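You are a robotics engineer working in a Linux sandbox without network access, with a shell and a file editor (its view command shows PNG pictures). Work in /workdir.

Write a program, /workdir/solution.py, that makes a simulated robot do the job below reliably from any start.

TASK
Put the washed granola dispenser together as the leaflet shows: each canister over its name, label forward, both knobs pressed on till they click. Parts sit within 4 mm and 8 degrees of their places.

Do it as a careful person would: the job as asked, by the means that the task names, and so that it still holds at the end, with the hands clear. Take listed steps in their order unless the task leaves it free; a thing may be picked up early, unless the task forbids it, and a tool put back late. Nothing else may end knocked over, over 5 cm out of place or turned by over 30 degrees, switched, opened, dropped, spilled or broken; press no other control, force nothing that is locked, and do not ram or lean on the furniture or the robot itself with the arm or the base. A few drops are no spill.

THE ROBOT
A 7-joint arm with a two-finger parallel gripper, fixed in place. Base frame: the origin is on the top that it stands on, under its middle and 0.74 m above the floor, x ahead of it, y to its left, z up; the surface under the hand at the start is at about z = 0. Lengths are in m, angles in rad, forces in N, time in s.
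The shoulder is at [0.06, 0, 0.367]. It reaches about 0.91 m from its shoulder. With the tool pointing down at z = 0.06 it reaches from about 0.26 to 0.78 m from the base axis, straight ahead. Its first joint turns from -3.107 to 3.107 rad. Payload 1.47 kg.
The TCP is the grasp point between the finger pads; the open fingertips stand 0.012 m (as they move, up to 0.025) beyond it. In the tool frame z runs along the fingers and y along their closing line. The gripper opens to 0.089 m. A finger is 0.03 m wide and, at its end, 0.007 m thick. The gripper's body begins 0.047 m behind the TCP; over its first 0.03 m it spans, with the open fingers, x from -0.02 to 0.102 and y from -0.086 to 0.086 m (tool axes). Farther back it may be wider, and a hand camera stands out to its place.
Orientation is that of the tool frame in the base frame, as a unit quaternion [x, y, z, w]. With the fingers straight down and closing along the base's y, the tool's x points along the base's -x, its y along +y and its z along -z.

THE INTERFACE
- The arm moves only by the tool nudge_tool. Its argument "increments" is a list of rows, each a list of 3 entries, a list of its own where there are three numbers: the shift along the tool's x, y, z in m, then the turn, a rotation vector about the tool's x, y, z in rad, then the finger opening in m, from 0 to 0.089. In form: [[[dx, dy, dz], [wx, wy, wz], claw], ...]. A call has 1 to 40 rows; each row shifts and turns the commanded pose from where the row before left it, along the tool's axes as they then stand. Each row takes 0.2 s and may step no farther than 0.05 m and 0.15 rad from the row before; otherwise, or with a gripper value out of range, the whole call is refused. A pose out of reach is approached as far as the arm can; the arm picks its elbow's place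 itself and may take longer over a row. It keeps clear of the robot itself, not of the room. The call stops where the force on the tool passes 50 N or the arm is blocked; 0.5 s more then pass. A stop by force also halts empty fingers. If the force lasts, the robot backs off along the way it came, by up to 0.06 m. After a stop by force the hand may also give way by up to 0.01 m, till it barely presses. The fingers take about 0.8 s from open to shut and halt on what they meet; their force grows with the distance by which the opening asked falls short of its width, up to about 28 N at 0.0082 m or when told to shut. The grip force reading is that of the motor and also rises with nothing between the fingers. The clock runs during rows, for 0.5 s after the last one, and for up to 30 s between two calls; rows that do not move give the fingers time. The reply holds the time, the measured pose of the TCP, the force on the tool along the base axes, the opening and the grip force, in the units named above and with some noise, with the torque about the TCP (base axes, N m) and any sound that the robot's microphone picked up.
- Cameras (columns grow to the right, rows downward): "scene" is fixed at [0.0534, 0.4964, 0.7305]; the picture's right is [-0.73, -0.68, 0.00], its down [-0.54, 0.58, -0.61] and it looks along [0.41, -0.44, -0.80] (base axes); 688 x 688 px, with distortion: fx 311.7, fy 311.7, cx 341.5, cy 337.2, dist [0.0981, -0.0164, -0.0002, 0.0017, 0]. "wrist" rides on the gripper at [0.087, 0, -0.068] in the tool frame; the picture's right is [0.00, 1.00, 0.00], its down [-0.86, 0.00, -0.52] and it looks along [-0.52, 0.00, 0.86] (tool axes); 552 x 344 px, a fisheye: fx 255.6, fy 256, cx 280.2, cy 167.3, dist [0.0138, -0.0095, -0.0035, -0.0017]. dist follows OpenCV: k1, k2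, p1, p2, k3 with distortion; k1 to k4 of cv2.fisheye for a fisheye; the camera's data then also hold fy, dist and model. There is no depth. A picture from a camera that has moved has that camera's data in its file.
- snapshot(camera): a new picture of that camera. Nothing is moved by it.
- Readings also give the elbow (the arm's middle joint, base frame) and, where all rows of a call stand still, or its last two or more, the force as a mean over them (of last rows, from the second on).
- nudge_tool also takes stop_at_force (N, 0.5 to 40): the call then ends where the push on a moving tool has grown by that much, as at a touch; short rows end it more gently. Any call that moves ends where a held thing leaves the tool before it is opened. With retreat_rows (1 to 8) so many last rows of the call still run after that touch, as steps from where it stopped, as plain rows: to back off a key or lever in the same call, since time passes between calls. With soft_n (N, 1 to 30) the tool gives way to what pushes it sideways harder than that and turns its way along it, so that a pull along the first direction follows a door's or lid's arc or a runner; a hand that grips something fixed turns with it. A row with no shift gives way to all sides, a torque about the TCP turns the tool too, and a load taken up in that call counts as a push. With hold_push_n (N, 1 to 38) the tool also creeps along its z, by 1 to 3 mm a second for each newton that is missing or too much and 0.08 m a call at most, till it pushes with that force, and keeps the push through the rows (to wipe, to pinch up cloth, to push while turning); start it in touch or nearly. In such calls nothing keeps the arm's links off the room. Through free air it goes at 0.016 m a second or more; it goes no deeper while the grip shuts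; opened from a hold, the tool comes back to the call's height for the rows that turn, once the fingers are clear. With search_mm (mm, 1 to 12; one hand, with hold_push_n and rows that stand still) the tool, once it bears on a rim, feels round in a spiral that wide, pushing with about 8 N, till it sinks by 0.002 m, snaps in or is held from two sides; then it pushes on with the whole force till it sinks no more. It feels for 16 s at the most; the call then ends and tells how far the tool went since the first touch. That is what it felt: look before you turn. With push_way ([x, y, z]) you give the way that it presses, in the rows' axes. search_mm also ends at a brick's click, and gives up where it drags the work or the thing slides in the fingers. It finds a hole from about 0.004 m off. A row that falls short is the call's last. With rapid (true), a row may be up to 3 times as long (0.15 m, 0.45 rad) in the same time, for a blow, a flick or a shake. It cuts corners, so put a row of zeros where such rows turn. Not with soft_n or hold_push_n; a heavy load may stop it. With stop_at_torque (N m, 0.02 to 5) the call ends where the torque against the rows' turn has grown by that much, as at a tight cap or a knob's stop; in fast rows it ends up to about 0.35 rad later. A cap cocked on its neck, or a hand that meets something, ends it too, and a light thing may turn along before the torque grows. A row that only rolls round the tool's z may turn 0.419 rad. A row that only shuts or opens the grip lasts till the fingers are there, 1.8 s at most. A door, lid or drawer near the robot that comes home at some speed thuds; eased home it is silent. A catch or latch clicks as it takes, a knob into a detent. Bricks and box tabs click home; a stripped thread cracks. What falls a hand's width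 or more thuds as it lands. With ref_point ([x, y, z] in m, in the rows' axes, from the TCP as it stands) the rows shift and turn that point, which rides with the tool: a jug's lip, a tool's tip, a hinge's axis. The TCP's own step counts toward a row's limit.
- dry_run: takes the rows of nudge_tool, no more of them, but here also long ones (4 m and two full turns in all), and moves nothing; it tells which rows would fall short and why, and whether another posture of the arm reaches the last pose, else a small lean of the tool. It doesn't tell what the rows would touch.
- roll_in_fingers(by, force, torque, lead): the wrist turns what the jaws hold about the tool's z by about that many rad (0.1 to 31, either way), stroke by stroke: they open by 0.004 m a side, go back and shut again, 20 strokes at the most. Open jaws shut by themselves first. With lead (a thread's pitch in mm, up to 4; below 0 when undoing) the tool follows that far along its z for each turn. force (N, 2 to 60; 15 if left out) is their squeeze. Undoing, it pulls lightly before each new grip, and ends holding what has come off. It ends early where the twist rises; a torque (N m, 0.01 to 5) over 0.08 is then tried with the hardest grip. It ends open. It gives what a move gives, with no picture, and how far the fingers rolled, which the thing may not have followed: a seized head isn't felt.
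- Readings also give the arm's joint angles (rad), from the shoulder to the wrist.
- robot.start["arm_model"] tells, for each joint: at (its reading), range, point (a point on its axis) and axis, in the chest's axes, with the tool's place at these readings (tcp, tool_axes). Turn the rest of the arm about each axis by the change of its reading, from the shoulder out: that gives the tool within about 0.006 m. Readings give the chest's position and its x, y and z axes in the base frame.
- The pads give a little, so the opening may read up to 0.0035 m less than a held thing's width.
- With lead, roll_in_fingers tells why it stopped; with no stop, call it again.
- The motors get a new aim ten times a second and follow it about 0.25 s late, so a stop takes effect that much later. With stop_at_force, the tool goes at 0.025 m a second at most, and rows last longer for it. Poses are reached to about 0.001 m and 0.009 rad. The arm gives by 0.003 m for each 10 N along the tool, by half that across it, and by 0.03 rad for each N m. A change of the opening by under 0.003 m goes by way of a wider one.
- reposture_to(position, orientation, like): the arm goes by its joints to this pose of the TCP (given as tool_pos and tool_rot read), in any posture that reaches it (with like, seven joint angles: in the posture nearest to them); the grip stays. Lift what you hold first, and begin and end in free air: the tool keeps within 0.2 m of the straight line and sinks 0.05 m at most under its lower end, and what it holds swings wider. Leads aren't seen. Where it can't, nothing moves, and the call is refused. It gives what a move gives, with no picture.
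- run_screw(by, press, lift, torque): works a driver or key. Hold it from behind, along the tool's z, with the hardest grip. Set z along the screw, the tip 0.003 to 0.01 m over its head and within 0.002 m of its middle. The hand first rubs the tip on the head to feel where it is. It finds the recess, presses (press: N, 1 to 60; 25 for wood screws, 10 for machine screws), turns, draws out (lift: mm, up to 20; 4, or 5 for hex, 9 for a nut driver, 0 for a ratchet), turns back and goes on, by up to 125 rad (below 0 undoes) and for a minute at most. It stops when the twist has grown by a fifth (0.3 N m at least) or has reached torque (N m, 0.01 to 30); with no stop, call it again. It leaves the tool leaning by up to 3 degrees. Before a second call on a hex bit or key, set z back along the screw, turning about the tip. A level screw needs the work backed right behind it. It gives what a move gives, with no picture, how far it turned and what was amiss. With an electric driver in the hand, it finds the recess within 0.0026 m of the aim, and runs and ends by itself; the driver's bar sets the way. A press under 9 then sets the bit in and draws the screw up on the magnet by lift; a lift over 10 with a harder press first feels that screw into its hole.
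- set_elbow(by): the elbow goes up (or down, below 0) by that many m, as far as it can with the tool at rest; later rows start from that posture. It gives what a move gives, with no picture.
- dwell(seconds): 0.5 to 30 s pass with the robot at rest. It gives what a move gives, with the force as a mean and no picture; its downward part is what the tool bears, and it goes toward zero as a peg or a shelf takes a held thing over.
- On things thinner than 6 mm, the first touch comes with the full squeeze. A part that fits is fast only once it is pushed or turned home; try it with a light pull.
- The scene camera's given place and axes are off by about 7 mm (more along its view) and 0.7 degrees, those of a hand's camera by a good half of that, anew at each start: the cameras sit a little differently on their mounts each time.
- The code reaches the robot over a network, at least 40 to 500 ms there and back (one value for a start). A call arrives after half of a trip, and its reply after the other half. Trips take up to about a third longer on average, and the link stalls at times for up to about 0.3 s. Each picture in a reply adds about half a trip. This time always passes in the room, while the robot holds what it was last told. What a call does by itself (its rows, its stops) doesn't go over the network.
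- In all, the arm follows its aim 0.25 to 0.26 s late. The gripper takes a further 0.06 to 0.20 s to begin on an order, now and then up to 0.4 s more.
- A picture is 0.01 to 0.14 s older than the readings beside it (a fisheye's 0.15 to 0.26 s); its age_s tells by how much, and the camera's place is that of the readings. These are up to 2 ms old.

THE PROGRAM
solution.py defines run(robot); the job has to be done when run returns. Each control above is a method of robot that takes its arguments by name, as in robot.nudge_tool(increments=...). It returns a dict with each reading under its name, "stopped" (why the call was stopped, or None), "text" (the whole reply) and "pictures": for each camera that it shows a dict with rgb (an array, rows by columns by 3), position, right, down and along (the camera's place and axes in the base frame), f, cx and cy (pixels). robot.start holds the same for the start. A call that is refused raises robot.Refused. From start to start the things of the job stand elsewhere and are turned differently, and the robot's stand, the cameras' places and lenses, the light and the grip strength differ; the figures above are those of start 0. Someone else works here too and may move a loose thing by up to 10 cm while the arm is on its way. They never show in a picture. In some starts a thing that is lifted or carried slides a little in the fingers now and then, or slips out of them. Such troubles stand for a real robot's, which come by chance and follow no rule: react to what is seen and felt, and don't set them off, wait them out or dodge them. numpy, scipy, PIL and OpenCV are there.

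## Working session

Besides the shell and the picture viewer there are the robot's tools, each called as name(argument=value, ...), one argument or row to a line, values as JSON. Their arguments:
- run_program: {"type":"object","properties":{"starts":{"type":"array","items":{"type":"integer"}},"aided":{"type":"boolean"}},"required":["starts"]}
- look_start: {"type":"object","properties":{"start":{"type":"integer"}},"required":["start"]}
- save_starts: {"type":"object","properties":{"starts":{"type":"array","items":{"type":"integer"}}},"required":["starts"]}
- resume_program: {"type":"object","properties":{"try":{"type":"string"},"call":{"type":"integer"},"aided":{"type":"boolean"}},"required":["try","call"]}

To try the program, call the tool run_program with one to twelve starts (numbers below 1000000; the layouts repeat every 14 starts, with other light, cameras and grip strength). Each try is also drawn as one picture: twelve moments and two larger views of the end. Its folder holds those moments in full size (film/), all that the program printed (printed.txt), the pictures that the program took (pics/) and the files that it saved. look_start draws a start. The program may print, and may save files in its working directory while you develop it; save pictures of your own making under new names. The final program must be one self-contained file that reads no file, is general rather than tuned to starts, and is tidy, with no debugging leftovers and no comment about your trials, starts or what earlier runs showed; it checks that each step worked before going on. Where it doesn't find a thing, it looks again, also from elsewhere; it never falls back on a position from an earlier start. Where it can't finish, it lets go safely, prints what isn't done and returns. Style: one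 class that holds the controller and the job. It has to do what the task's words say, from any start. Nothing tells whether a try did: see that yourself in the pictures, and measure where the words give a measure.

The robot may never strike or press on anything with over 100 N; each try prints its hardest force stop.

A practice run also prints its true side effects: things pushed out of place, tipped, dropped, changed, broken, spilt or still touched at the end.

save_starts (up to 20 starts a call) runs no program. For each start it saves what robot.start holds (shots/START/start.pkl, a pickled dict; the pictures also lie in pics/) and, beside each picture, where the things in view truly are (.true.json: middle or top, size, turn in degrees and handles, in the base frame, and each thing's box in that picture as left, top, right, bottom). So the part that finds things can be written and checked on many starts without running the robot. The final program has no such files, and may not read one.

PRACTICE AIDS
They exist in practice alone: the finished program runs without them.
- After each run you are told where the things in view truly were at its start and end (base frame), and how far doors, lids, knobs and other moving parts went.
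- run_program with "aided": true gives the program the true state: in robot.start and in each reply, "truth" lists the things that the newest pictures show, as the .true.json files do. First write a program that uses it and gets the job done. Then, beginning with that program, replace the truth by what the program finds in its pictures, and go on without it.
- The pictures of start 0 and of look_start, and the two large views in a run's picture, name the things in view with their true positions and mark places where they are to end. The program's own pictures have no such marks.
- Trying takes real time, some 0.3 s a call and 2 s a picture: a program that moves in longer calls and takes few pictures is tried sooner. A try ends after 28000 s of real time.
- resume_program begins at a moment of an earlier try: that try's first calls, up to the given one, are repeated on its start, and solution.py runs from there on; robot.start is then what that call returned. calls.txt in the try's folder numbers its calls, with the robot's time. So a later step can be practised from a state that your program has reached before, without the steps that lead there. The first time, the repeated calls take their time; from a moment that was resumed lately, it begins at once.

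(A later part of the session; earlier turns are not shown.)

```bash
cd /workdir; sed -n 470,925p src/c_job.py
```

```text
        """Those of some points on the table or the stand's foot over which a part has room."""
        radius = np.ptp(HULL_CORNERS[kind], axis=0).min() / 2
        room = np.minimum(self.table_margin(cells) + radius - 0.008, distance_to_boxes(cells + Z * 0.03, np.eye(4), PEDESTAL))
        for other in others:
            gap = distance_to_boxes(cells + Z * radius, other.pose, HULLS[other.kind])
            room = np.minimum(room, gap + 0.025 * (other.kind == "leaflet"))
        return cells[(room > radius - 0.008) & (np.linalg.norm(cells, axis=1) < 0.95)]

    def gather(self, views, fallen):
        """Adds the missing parts that the pictures show; with `fallen` they may lie in any way."""
        def credit(thing):
            doubts = sum(np.linalg.norm(thing.pose[:3, 3] - place) < 0.015 for place in self.mirages)
            return likeness(thing) * 0.8 ** doubts

        cells = table_grid(self.table.pose, TABLE_HALF_X, TABLE_HALF_Y, 0.006)
        if fallen:
            cells = np.vstack([cells, table_grid(self.stand.pose, 0.135, 0.063, 0.006) + Z * 0.0125])
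        found = []
        for kind in self.missing():
            free = self.free_cells(kind, cells, self.things)
            rests = RESTS[kind] + TIPPED.get(kind, []) if fallen else RESTS[kind][:1]
            guesses = find(views, kind, free, 0.006, self.things, rests, tries=6 if fallen else 4)
            if fallen and max(map(credit, guesses), default=0) < 0.85:
                guesses = guesses[:2] + [guess for place in self.lost_at for rest in rests for guess in find(
                    views, kind, free[np.linalg.norm(free - place, axis=1) < 0.13], 0.006, self.things, [rest], tries=3)[:1]]
                guesses = [fit_leaning(views, guess, self.things) for guess in guesses]
            found += guesses
        for thing in sorted(found, key=credit, reverse=True):
            if (credit(thing) > 0.6 and thing.kind in self.missing()
                    and all(room_between(thing, other) > -0.008 for other in self.things if other.kind != "leaflet")):
                self.add(thing, views)
                if fallen:
                    self.check_find(thing, views)

    def check_find(self, thing, views):
        """Looks at a part that was found from two new places, and strikes it off if it is not there."""
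        middle, others, close = transform(thing.pose, middle_of(thing.kind)), without(self.things, thing), []
        for _ in range(2):
            close += self.look_at(middle, 0.28, (0.3, 0, 0.6, 0.9), views + close)
        play = freedom(np.eye(3), [0.002] * 3, [0.03] * 3, middle)
        self.things = others
        if close and likeness(best_look_alike(close, thing.kind, thing.pose, play, others)) > 0.62:
            thing.pose = best_look_alike(views + close, thing.kind, thing.pose, play, others).pose
            self.add(thing, views + close)
        else:
            self.mirages.append(thing.pose[:3, 3])

    def survey(self):
        """Finds the table, the stand with its names, and the parts."""
        views = self.find_stand()
        self.find_furniture(views)
        swept = self.sweep_table(False, [])
        views += swept
        self.mount_error = calibrate(views, self.stand, [])
        self.find_furniture(views)
        self.unexplored_height = HULLS["canister"][..., 2].max()
        middle, close = transform(self.stand.pose, (0, 0, 0.11)), []
        for distance, slant in ((0.3, 0.75), (0.24, 0.5), (0.24, 0.5), (0.24, 0.5), (0.24, 0.5)):
            close += self.look_at(middle, distance, (slant, 0.3), close)
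        self.mount_error = calibrate(views + close, self.stand, [])
        if likeness(self.stand) < 0.6:
            raise RuntimeError("the stand does not look as it should")
        self.red_side = max((-1, 1), key=lambda side: redness(
            views + close, transform(self.stand.pose, (upright(22, -36, 106, 123) + X * side * CUP_X / MM) * MM), self.things))
        self.gather(swept + close[:2], fallen=False)
        if self.missing():
            self.gather(swept + self.sweep_table(True, swept), fallen=False)
        self.unexplored_height = 0.0

    def search(self):
        """Looks over the table for parts that are missing, and checks that the others lie as they did."""
        views = []
        for again in (False, True):
            views += self.sweep_table(again, views)
            self.follow_stand(views)
            for thing in self.loose():
                others = without(self.things, thing)
                refine(views, [thing], [on_table(thing.pose, 0.002, 0.03)], others)
                if thing.seen > 40 and likeness(thing) < 0.55:
                    self.things = others
            self.gather(views, fallen=True)
            if not self.missing():
                break
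        self.lost_at = []

    def follow_stand(self, views):
        """Checks where the stand is; if it has been moved, all that is on it moves along."""
        others = without(self.things, self.stand, *self.fitted.values())
        stand = new_thing("stand", self.stand.pose)
        refine(views, [stand], [on_table(stand.pose, 0.001, 0.01)], [*others, *self.fitted.values()])
        if stand.seen > 300 and likeness(stand) < 0.6:
            yaws = (yaw_of(stand.pose) - 0.4, yaw_of(stand.pose) + 0.4)
            guesses = find(views, "stand", table_grid(stand.pose, 0.12, 0.12, 0.004), 0.004, others, yaws=yaws, tries=2)
            stand = max([stand] + [guess for guess in guesses if likeness(guess) > 0.7], key=likeness)
        change = stand.pose @ inverse(self.stand.pose)
        if gap_between(stand.pose, self.stand.pose)[0] > 0.0015 and likeness(stand) > 0.6:
            for thing in (self.stand, *self.fitted.values()):
                thing.pose = change @ thing.pose

    def follow_part(self, thing):
        """Looks where a loose part lies now, and gives the change of its pose; None if it is not in sight."""
        view, others = self.look(), without(self.things, thing)
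        steps = on_table(thing.pose, 0.001, 0.001 / size_of(thing.kind), lift=0.0007)
        here = fit_near([view], thing.kind, [thing.pose], steps, (3, 3, 1, 0, 0, 2),
                        on_table(thing.pose, 0.002, 0.05, lift=0.001), others)
        rest = shifted(thing.pose, -transform(thing.pose, middle_of(thing.kind)) * (1, 1, 0))
        cells = self.free_cells(thing.kind, table_grid(thing.pose, 0.12, 0.12, 0.004), others)
        best = find([view], thing.kind, cells, 0.004, others, [rest], tries=3)[:1]
        if not best or likeness(best[0]) < max(likeness(here) * colour_credit([view], here, others) + 0.12, 0.7):
            best = [here]
        if likeness(best[0]) < 0.55:
            self.mirages.append(thing.pose[:3, 3])
            self.forget(thing, thing.pose)
            return None
        before, thing.pose = thing.pose, nearest_twin(thing.kind, best[0].pose, thing.pose)
        thing.pose[2, 3] = before[2, 3]
        return thing.pose @ inverse(before)

    def fit_in_hand(self, views, place, slid):
        """The best fit of the held part close to a pose or, if it has `slid` between the pads, farther from it."""
        kind, others, tool = self.held.kind, without(self.things, self.held), views[0].tool
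        pivot, rolls = transform(place, middle_of(kind)), int(kind == "wheel")
        along, turn = place[:3, 1] if rolls else tool[:3, 0], 0.0015 / max(size_of(kind), 0.04)
        axes = np.column_stack([along, tool[:3, 1], np.cross(along, tool[:3, 1])])
        if slid:
            steps, counts = ((0.0015, 0, 0.0015), (0.07, turn, 0)), (11, 0, 11, rolls, int(0.25 / turn), 0)
            play = (0.002, 0.0005, 0.002), (0.008 + 0.05 * rolls, 0.03, 0.01)
        else:
            steps, counts = ([0.0007] * 3, (0.07, 0, 0.015)), (2, 1, 2, rolls, 0, 1)
            play = [0.0003] * 3, (0.004 + 0.05 * rolls, 0.005, 0.004)
        fit = fit_near(views, kind, rolls_of(kind, place), freedom(axes, *steps, pivot), counts,
                       freedom(axes, *play, pivot), others, tries=4 if slid else 1)
        fit.pose = fit.pose @ pose(turn=rolls * Y * turn_of(inverse(fit.pose) @ place)[1])
        return fit

    def fits_in_hand(self, views):
        """Two fits of the held part: about where it was last measured, and where it may have slid or swung to."""
        tool = views[0].tool
        pads, place = tool @ pose(Z * 0.012), tool @ self.held.in_hand
        lever, down = transform(inverse(pads) @ place, middle_of(self.held.kind)) * (1, 0, 1), -tool[2, :3] * (1, 0, 1)
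        sag = np.arctan2(np.cross(lever, down)[1], lever @ down) * (np.linalg.norm(lever) > 0.025)
        swung = [pads @ pose(turn=Y * angle) @ inverse(pads) @ place for angle in np.linspace(0, sag, round(abs(sag) / 0.4) + 1)]
        steady = self.fit_in_hand(views, place, slid=False)
        steady.pose = shifted(steady.pose, (place - steady.pose)[:3, 3] / 2)
        return steady, max((self.fit_in_hand(views, start, slid=True) for start in swung), key=likeness)

    def measure_grip(self, view, way):
        """Measures how the held part sits in the fingers; False if that can't be told.

        In doubt the hand moves along `way` for a second picture, with another background."""
        steady, slid = self.fits_in_hand([view])
        if likeness(steady) < max(likeness(slid) - 0.1, 0.78):
            self.feel_way(shifted(self.tool, 0.03 * way))
            second = self.look()
            second.tool, second.camera = view.tool, view.camera
            steady, slid = self.fits_in_hand([view, second])
            self.feel_way(view.tool)
        best = slid if likeness(slid) > max(likeness(steady) + SLIDE_PROOF[steady.kind], 0.7) else steady
        if likeness(best) > 0.6:
            self.held.in_hand = inverse(view.tool) @ best.pose
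        return likeness(best) > 0.6

    def has_slid(self):
        steady, slid = self.fits_in_hand([self.look()])
        return likeness(slid) > max(likeness(steady) + SLIDE_PROOF[steady.kind] + 0.05, 0.7)

    def fit_on_stand(self, thing, side, views):
        """The best fit of a part at its seat or, if that is clearly better, askew near it."""
        kind, others, rolls = thing.kind, without(self.things, thing), int(thing.kind == "wheel")
        seat = self.seat(kind, side)
        pivot, turn = transform(seat, middle_of(kind)), 0.0025 / size_of(kind)
        best = fit_near(views, kind, rolls_of(kind, thing.pose), freedom(seat, [0.001] * 3, (0, 0.07, 0.02), pivot),
                        (2, 2, 0, 0, rolls, 1), freedom(seat, (0.001, 0.001, 0.0005), (0.005, 0.005 + 0.05 * rolls, 0.02), pivot),
                        others)
        best.score *= tint(views, best, others) if rolls else 1
        for pitch in (0, -0.8, -1.6, 0.8, 1.6)[:5 if rolls and likeness(best) < 0.85 else 1]:
            start = shifted(seat @ pose(turn=X * pitch), seat[:3, 2] * 0.012)
            pivot = transform(start, middle_of(kind))
            steps = freedom(seat, [0.0025] * 3, [0] * 3, pivot) + freedom(start, [0] * 3, [turn] * 3, pivot)
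            astray = fit_near(views, kind, [start], steps, (3, 3, 7, 4, 4, 2), freedom(seat, [0.002] * 3, [0.05] * 3, pivot),
                              others, tries=3)
            if kind in ("wheel", "canister"):
                astray.score *= tint(views, astray, others)
            if likeness(astray) > max(likeness(best) + 0.1, 0.72):
                best = astray
        return best

    # ---- handling

    def take(self, thing, plan):
        """Grips a part and lifts it. It is looked at from above and again between the fingers."""
        path, lift, width = plan.empty.path, plan.loaded.path, plan.site.width
        self.tried_grasps.append(path[0])
        self.grip(width + SLACK)
        self.travel(self.route_to(plan.empty.joints), path[-1])
        try:
            for stops, leeway in (((3, 1, 0), 0.006), ((0,), 0.003)):
                change = self.follow_part(thing)
                distance, angle = gap_between(path[0], change @ path[0]) if change is not None else (1, 1)
                if distance > leeway or angle > 0.14:
                    raise RuntimeError(f"the {thing.kind} is not where it was")
                path, lift = change @ path, change @ lift
                if not all(self.feel_way(path[stop]) for stop in stops):
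                    short = (self.tool - path[0])[:3, 3] + 0.002 * unit((path[1] - path[0])[:3, 3])
                    if np.linalg.norm(short) > 0.012:
                        raise RuntimeError(f"the fingers met something on their way to the {thing.kind}")
                    path, lift = shifted(path, short), shifted(lift, short)
                    self.move(path[0], 0.004)
            self.settle(path[0])
            self.grip(0)
            if abs(self.reading["opening"] - width) > min(0.004, 0.6 * width):
                self.grip(width + SLACK)
                raise RuntimeError(f"the fingers did not close on the {thing.kind}")
        except RuntimeError:
            self.leave_by(path)
            raise
        self.unfit(thing)
        self.held, thing.site = thing, plan.site
        thing.in_hand = plan.in_hand
        if not self.leave_by(lift):
            raise RuntimeError(f"the {thing.kind} could not be lifted")

    def leave_by(self, path):
        """Goes along the rest of a path. False if stopped."""
        nearest = np.linalg.norm(path[:, :3, 3] - self.tool[:3, 3], axis=1).argmin()
        return all(self.move(path[stop], 0.004 if stop == 1 else 0.012) for stop in (1, 3, 4) if stop >= nearest)

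    def put_down(self):
        """Sets the held part down in the open, as upright as the hand can."""
        thing = self.held
        self.measure_grip(self.look(), Z)
        spots, fingers = self.free_spots(thing), box_points(finger_boxes(thing.site.width), 0.05)
        for rest in sorted(RESTS[thing.kind], key=lambda rest: -rest[2, 2]):
            lowest = transform(rest @ inverse(thing.in_hand), fingers)[:, 2].min()
            plan = self.plan_put(thing, shifted(rest, Z * max(0.001 - lowest, 0)), thing.in_hand, thing.site, spots)
            if lowest > -0.012 and np.isfinite(plan.cost):
                break
        else:
            raise RuntimeError(f"there is no place to set the {thing.kind} down")
        self.travel(self.route_to(plan.loaded.joints), plan.loaded.path[-1])
        for stop, step in ((3, 0.004), (1, 0.004), (0, 0.0015)):
            self.feel_way(plan.loaded.path[stop], step)
        self.held, thing.pose = None, shifted(plan.place, Z * min(lowest - 0.001, 0))
        thing.moves, thing.hinders = thing.moves + 1, []
        self.grip(thing.site.width + SLACK)
        self.leave_by(plan.empty.path)
        self.follow_part(thing)

    def press_home(self, kind, goal, way):
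        """Feels a part into its seat from just before it. A knob has to click; the others may sink the last bit."""
        def left():
            return (self.tool - goal)[:3, 3] @ way

        self.clicked = False
        beyond = {"spout": 0.0, "wheel": 0.0, "knob": 0.006}.get(kind, 0.003)
        for force in (4, 6, 8, 10) if kind == "knob" else (3, 4, 5, 5):
            before = left()
            self.move(shifted(self.tool, -way * (before + beyond)), 0.0006 if kind == "knob" else 0.001, touch=force)
            if self.clicked if kind == "knob" else left() < 0.0015:
                return True
            if force > 3 and before - left() < 0.001 and (kind != "knob" or left() > 0.012):
                break
        if kind != "knob":
            return left() < LAST_BIT[kind]
        self.move(shifted(self.tool, way * 0.003), 0.001)
        return left() < 0.008 and not self.feel_way(shifted(self.tool, way * 0.015), 0.001)

    def insert(self, side):
        """Brings the held part to its seat, lets go of it there and draws back."""
        thing, kind, width = self.held, self.held.kind, self.held.site.width
        plan = self.plan_fit(kind, side, thing.in_hand, thing.site)
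        self.travel(self.route_to(plan.joints) if np.isfinite(plan.cost) else None, plan.hover)
        aside, probes = self.random.choice(np.array(spins(8)))[:3, 0], list(PROBES)
        for attempt in range(len(PROBES) + 2):
            view = self.look()
            self.follow_stand([view])
            seat = self.seat(kind, side)
            if not self.measure_grip(view, seat[:3, 2]):
                raise RuntimeError(f"the {kind} does not sit as it should in the fingers")
            fingers = transform(inverse(thing.in_hand), box_points(finger_boxes(width), 0.05))
            if kind != "spout" and any((fingers @ floor[:3]).min() + floor[3] < -0.003 for floor in thing.site.floors):
                raise RuntimeError(f"the {kind} has slid too deep into the fingers")
            place, way = seat @ pose(aside * probes[0]) @ plan.spin, seat[:3, 2]
            goal = place @ inverse(thing.in_hand)
            goal = shifted(goal, way * self.release_height(kind, goal, width))
            hover, entry = shifted(goal, way * HOVER[kind]), shifted(goal, way * ENTRY[kind])
            if (np.array(gap_between(plan.hover, hover)) > (0.03, 0.3)).any():
                raise RuntimeError(f"the {kind} or the stand has moved too far")
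            self.move(hover, 0.005)
            arrived = self.feel_way(entry)
            if arrived:
                self.settle(entry)
            if not (arrived and attempt < 2 and self.has_slid()):
                if arrived and self.press_home(kind, goal, way):
                    self.held, thing.pose = None, nearest_twin(kind, place, seat)
                    self.unchecked = [(thing, side)]
                    self.grip(width + RELEASE)
                    self.move(shifted(self.tool, way * HOVER[kind]), 0.008)
                    return
                probes.pop(0)
                if kind != "spout":
                    self.unchecked = [(self.fitted[STEPS[STEPS.index(kind) - 1], side], side)]
            self.move(shifted(self.tool, way * ((hover - self.tool)[:3, 3] @ way)), 0.006)
            if not probes:
                break
        raise RuntimeError(f"the {kind} would not go in")

    def inspect(self, thing, side):
        """Checks a part on the stand from two sides, in doubt from four; with a wheel or a knob, its housing too."""
        kind, views = thing.kind, [self.look()]
        top = transform(thing.pose, middle_of(kind)) + Z * middle_of(kind)[2]
        support = self.fitted.get(("housing", side)) if kind in ("wheel", "knob") else None
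        for count in (1, 2):
            for _ in range(count):
                views += self.look_at(top, 0.22, (0.3, 0, 0.6), views)
            self.follow_stand(views)
            if support:
                fit = self.fit_on_stand(support, side, views)
                if likeness(fit) > 0.8:
                    support.pose = fit.pose
            fit = self.fit_on_stand(thing, side, views)
            firm = not support or is_seated(support, self.seat(support.kind, side))
            if likeness(fit) > 0.8 and firm and is_seated(fit, self.seat(kind, side)):
                break
        seat, self.unchecked = self.seat(kind, side), []
        self.unfit(thing)
        self.things = without(self.things, thing)
        if not firm:
            self.unfit(support)
        if likeness(fit) < 0.7:
            self.forget(thing, seat)
            raise RuntimeError(f"no {kind} is seen in its place")
        thing.pose = nearest_twin(kind, fit.pose, seat)
        self.add(thing, views)
        if not (firm and is_seated(thing, seat)):
            raise RuntimeError(f"the {kind if firm else support.kind} does not sit in its place")
        self.fitted[kind, side] = thing

    # ---- the job

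    def open_places(self):
        """The places still to be filled, in order; the side farther from the arm comes first."""
        far = 1 if self.stand.pose[:3, 0] @ self.stand.pose[:3, 3] > 0 else -1
        return [(kind, side) for kind in STEPS for side in (far, -far) if (kind, side) not in self.fitted]

    def parts_for(self, kind, side):
        """The loose parts that suit a place: a canister's label has the colour of its name on the stand."""
        if kind == "canister":
            choose = max if side == self.red_side else min
            return [choose((thing for thing in self.things if thing.kind == kind), key=lambda thing: thing.redness)]
        parts = [thing for thing in self.loose() if thing.kind == kind]
        return [thing for thing in parts if self.on_stand(thing)] or parts

    def bring_out(self, thing):
        """Moves a part to where it is easier to take, or else a part that is in its way. False if there is no way to."""
        things, plan = self.things, self.plan_move(thing)
        near = [other for other in without(self.loose(), thing) if room_between(thing, other) < 0.2 and other.moves < 3]
        near.sort(key=lambda other: room_between(thing, other))
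        near += [part for (kind, side), part in self.fitted.items()
                 if kind == "canister" and thing.kind == "lid" and ("lid", side) not in self.fitted]
        if plan is None:
            self.things = without(things, *near)
            way = self.plan_move(thing)
            self.things = things
            for other in near:
                other.hinders = [(thing, way)] if way and self.blocks(other, thing, way) else []
            plans = ((self.plan_move(other), other) for other in near if other.hinders)
            plan, thing = next((pair for pair in plans if pair[0]), (None, None))
        if plan:
            self.take(thing, plan)
            self.put_down()
        return plan is not None

    def blocks(self, other, thing, plan):
        """Whether a thing that was left out of a plan to take a part is in its way."""
        things, costs = self.things, []
        for self.things in ([thing], [thing, other]):
            costs.append(self.rate_table_work(thing, plan.empty.path[:1], plan.in_hand, plan.site)[0].cost)
        self.things = things
        return costs[1] > costs[0] + 0.5

    def lids_cut_off(self):
        """The lids that would be hard to reach once the canisters stand on the dispenser."""
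        things = self.things
        self.things = ([thing for thing in things if thing.kind != "canister"]
                       + [new_thing("canister", self.seat("canister", side)) for side in (-1, 1)])
        lids = [thing for thing in self.loose() if thing.kind == "lid" and not thing.moves]
        plans = [self.plan_grasp(lid, lambda site: [], lambda grasp: fitting_cost("lid", grasp), lambda *_: 0) for lid in lids]
        self.things = things
        return [lid for lid, plan in zip(lids, plans) if plan is None or plan.cost > 2.5]

    def advance(self):
        """Does the next thing that brings the job forward."""
        if self.held:
            return self.put_down()
        if self.unchecked:
            return self.inspect(*self.unchecked[0])
        kind, side = self.open_places()[0]
        if self.lost_at or kind in self.missing():
            self.grip(FULL_OPENING)
            self.search()
        if kind in self.missing():
            self.vain_searches += 1
            side = int(self.random.choice([at for name, at in self.open_places() if name == kind]))
            return self.inspect(new_thing(kind, self.seat(kind, side)), side)
        if kind == "canister" and any(map(self.bring_out, self.lids_cut_off())):
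            return None
        plans = [(self.plan_take_and_fit(thing, side), thing) for thing in self.parts_for(kind, side)]
        plan, thing = min(plans, key=lambda pair: pair[0].cost if pair[0] else np.inf)
        if (plan is None or plan.cost > 7 and not thing.moves) and self.bring_out(thing):
            return None
        if plan is None:
            self.mirages.append(thing.pose[:3, 3])
            self.forget(thing, thing.pose)
            raise RuntimeError(f"the {kind} is out of reach")
        self.take(thing, plan)
        return self.insert(side)

    def let_go(self):
        """Lowers a part that is still held onto whatever is under it."""
        if self.held:
            self.move(shifted(self.tool, -Z * self.tool[2, 3]), 0.004, touch=4)
            width, self.held = self.held.site.width, None
            self.grip(width + SLACK)
            self.move(shifted(self.tool, Z * 0.08), 0.008)

    def run(self):
        setbacks = Counter()
        try:
            self.survey()
            for _ in range(80):
                if not self.open_places() or max(setbacks.values(), default=0) >= 12 or self.vain_searches >= 4:
                    break
                place = self.open_places()[0]
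                try:
                    self.advance()
                except (RuntimeError, self.robot.Refused) as setback:
                    print(f"Setback: {setback}.")
                    setbacks[place] += 1
            if self.held:
                self.put_down()
            self.look_at(transform(self.stand.pose, (0, 0, 0.2)), 0.35, (0.5, 0.3, 0))
        except (RuntimeError, self.robot.Refused) as setback:
            print(f"Giving up: {setback}.")
            self.let_go()
        left = [f"{'left' if side < 0 else 'right'} {kind}" for kind in STEPS for side in (-1, 1)
                if (kind, side) not in self.fitted]
        print(f"Not done: {', '.join(left)}." if left else "The dispenser is put together.")


def run(robot):
    Assembler(robot).run()
```

```bash
cd /workdir/dev; cat k4.py; cat kin.py; cat ed.py; cat build.sh; nproc
```

```text
from mc import *
class R(M):
    def travel(s,route,target):
        if s.held and route is not None:
            Q=np.vstack([np.linspace(a,b,12) for a,b in zip(route,route[1:])]); T,room=s.room_along(Q); P=(T@s.held.in_hand)[:,:3,3]; ds=np.linalg.norm(np.diff(P,axis=0),axis=1)
            z=P[1:,2]; m=s.table_margin(P)[1:]; ex=(np.maximum(z-0.05,0.01)*np.interp(m,[-0.03,0.03,0.25],[20,3,1])*ds).sum()+max(P[0,2]-0.05,0)**2*1.2
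            s.stats.append((s.held.kind,ex,P[:,2].max(),len(route)-1,ds.sum(),room.min()))
        super().travel(route,target)
import mc; mc.M=R; R.stats=[]
t0=time.time()
for i in map(int,sys.argv[2:]):
    for place,S in stages(i):
        if place[0] in sys.argv[1]:
            k=load(i,S)
            try: k.advance()
            except RuntimeError as e: print(i,place,e)
for kind in STEPS:
    a=np.array([x[1:] for x in R.stats if x[0]==kind])
    if len(a): print(kind,len(a),'exposure,top,legs,length,room mean',np.round(a.mean(0),3).tolist(),'max',np.round(a.max(0),3).tolist(),'min room',round(a[:,4].min(),3))
print(time.time()-t0)
from vt import *
HE=pickle.load(open('he.pkl','rb'))
class Fake:
    class Refused(Exception): pass
    def __init__(s,S):
        s.start=S; s.arm=arm_from(S); s.q=np.array(S['joint angles']); s.T=pose(S['tool_pos'],Rotation.from_quat(S['tool_rot']).as_rotvec()); s.op=0.089; s.w=0; s.bad=0
    def rd(s): return {'tool_pos':s.T[:3,3],'tool_rot':Rotation.from_matrix(s.T[:3,:3]).as_quat(),'joint angles':s.q.copy(),'opening':max(s.op,s.w),'stopped':None,'text':'heard: snap'}
    def nudge_tool(s,increments,**k):
        for d,w,c in increments: s.T=s.T@pose(d,w); s.op=c
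        q,ok=solve_joints(s.arm,s.T[None],s.q[None]); s.q=q[0]; s.bad+=not ok[0]
        return s.rd()
    def reposture_to(s,position,orientation,like):
        s.T=pose(position,Rotation.from_quat(orientation).as_rotvec()); s.q=solve_joints(s.arm,s.T[None],np.array([like]))[0][0]; return s.rd()
    def snapshot(s,camera): pass
    def dwell(s,seconds): return s.rd()
class K(Assembler):
    out=''
    def survey(s):
        s.things=[new_thing(t.kind,t.pose) for t in s.truth]
        for t,u in zip(s.things,s.truth): t.redness=u.colour=='orange'
        s.stand=[t for t in s.things if t.kind=='stand'][0]; s.table=new_thing('table',s.stand.pose@pose((0,0.055,0))); s.red_side=-1; s.unexplored_height=0
        s.robot.T=shifted(s.robot.T,Z*0.1); s.heed(s.robot.nudge_tool([])); s.look_at(transform(s.stand.pose,(0,0,0.11)),0.3)
    def look(s): return SimpleNamespace(camera=s.tool@s.mount)
    def follow_part(s,t): return np.eye(4)
    def follow_stand(s,v): pass
    def has_slid(s): return False
    def add(s,t,v): s.things.append(t)
    def measure_grip(s,*a): return True
    def fit_on_stand(s,t,side,views):
        if len(views)<2: s.out+='(noview)'
        f=new_thing(t.kind,t.pose); f.score=1; return f
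    def take(s,thing,plan):
        s.robot.w=plan.site.width; s.out+=' %s%s%.1f/%d'%(thing.kind[:2],'_abcdefgh'[[x is plan.site for x in GRIP_SITES[thing.kind]].index(True)].strip('_').upper(),plan.cost,np.degrees(np.arccos(min(1,-plan.empty.path[0][2,2])))); super().take(thing,plan)
    def advance(s):
        try: super().advance()
        except RuntimeError as e:
            if 'reach' in str(e): print(e); raise KeyboardInterrupt
            raise
    def put_down(s): s.out+='>put'; super().put_down()
    def route_to(s,g):
        t0=time.time(); r=super().route_to(g)
        if time.time()-t0>3 or r is None: s.out+='[rt %s %.0fs]'%(r and len(r),time.time()-t0)
        return r
def layout(i):
    d=[d for d in sorted(HE) if int(d[-2:])%14==i][0]
    V=[SimpleNamespace(rec=pickle.load(open(f,'rb'))) for f in sorted(glob.glob(d+'/p00[0-7]_*.pkl'))]
    return truth_things(V)
if __name__=='__main__':
  for i in map(int,sys.argv[1:]):
    R=Fake(pickle.load(open(f'../shots/{i}/start.pkl','rb'))); k=K(R); k.truth=layout(i); t0=time.time()
    import io,contextlib,collections; b=io.StringIO()
    with contextlib.redirect_stdout(b):
        try: k.run()
        except KeyboardInterrupt: pass
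    print(i,k.out,dict(collections.Counter(b.getvalue().strip().split('\n'))),'bad',R.bad,'%.0fs'%(time.time()-t0),flush=True)
def sub(p,*pairs):
    p='/workdir/src/'+{'a':'a_geometry.py','b':'b_vision.py','c':'c_job.py','h':'../dev/h5.py','k':'../dev/kin.py'}[p]
    s=open(p).read()
    for a,b in zip(pairs[::2],pairs[1::2]):
        assert s.count(a)==1,(s.count(a),a)
        s=s.replace(a,b)
    open(p,'w').write(s)
def cut(p,first,after,new):
    """replace from the text `first` up to (not including) the text `after`"""
    p='/workdir/src/'+{'a':'a_geometry.py','b':'b_vision.py','c':'c_job.py','h':'../dev/h5.py','k':'../dev/kin.py'}[p]
    s=open(p).read(); assert s.count(first)==1,(s.count(first),first); i=s.index(first); j=s.index(after,i+len(first))
    open(p,'w').write(s[:i]+new+s[j:])
#!/bin/bash
cd /workdir; cat src/a_geometry.py src/b_vision.py src/c_job.py dev/truthlib.py > dev/lib.py
2
```

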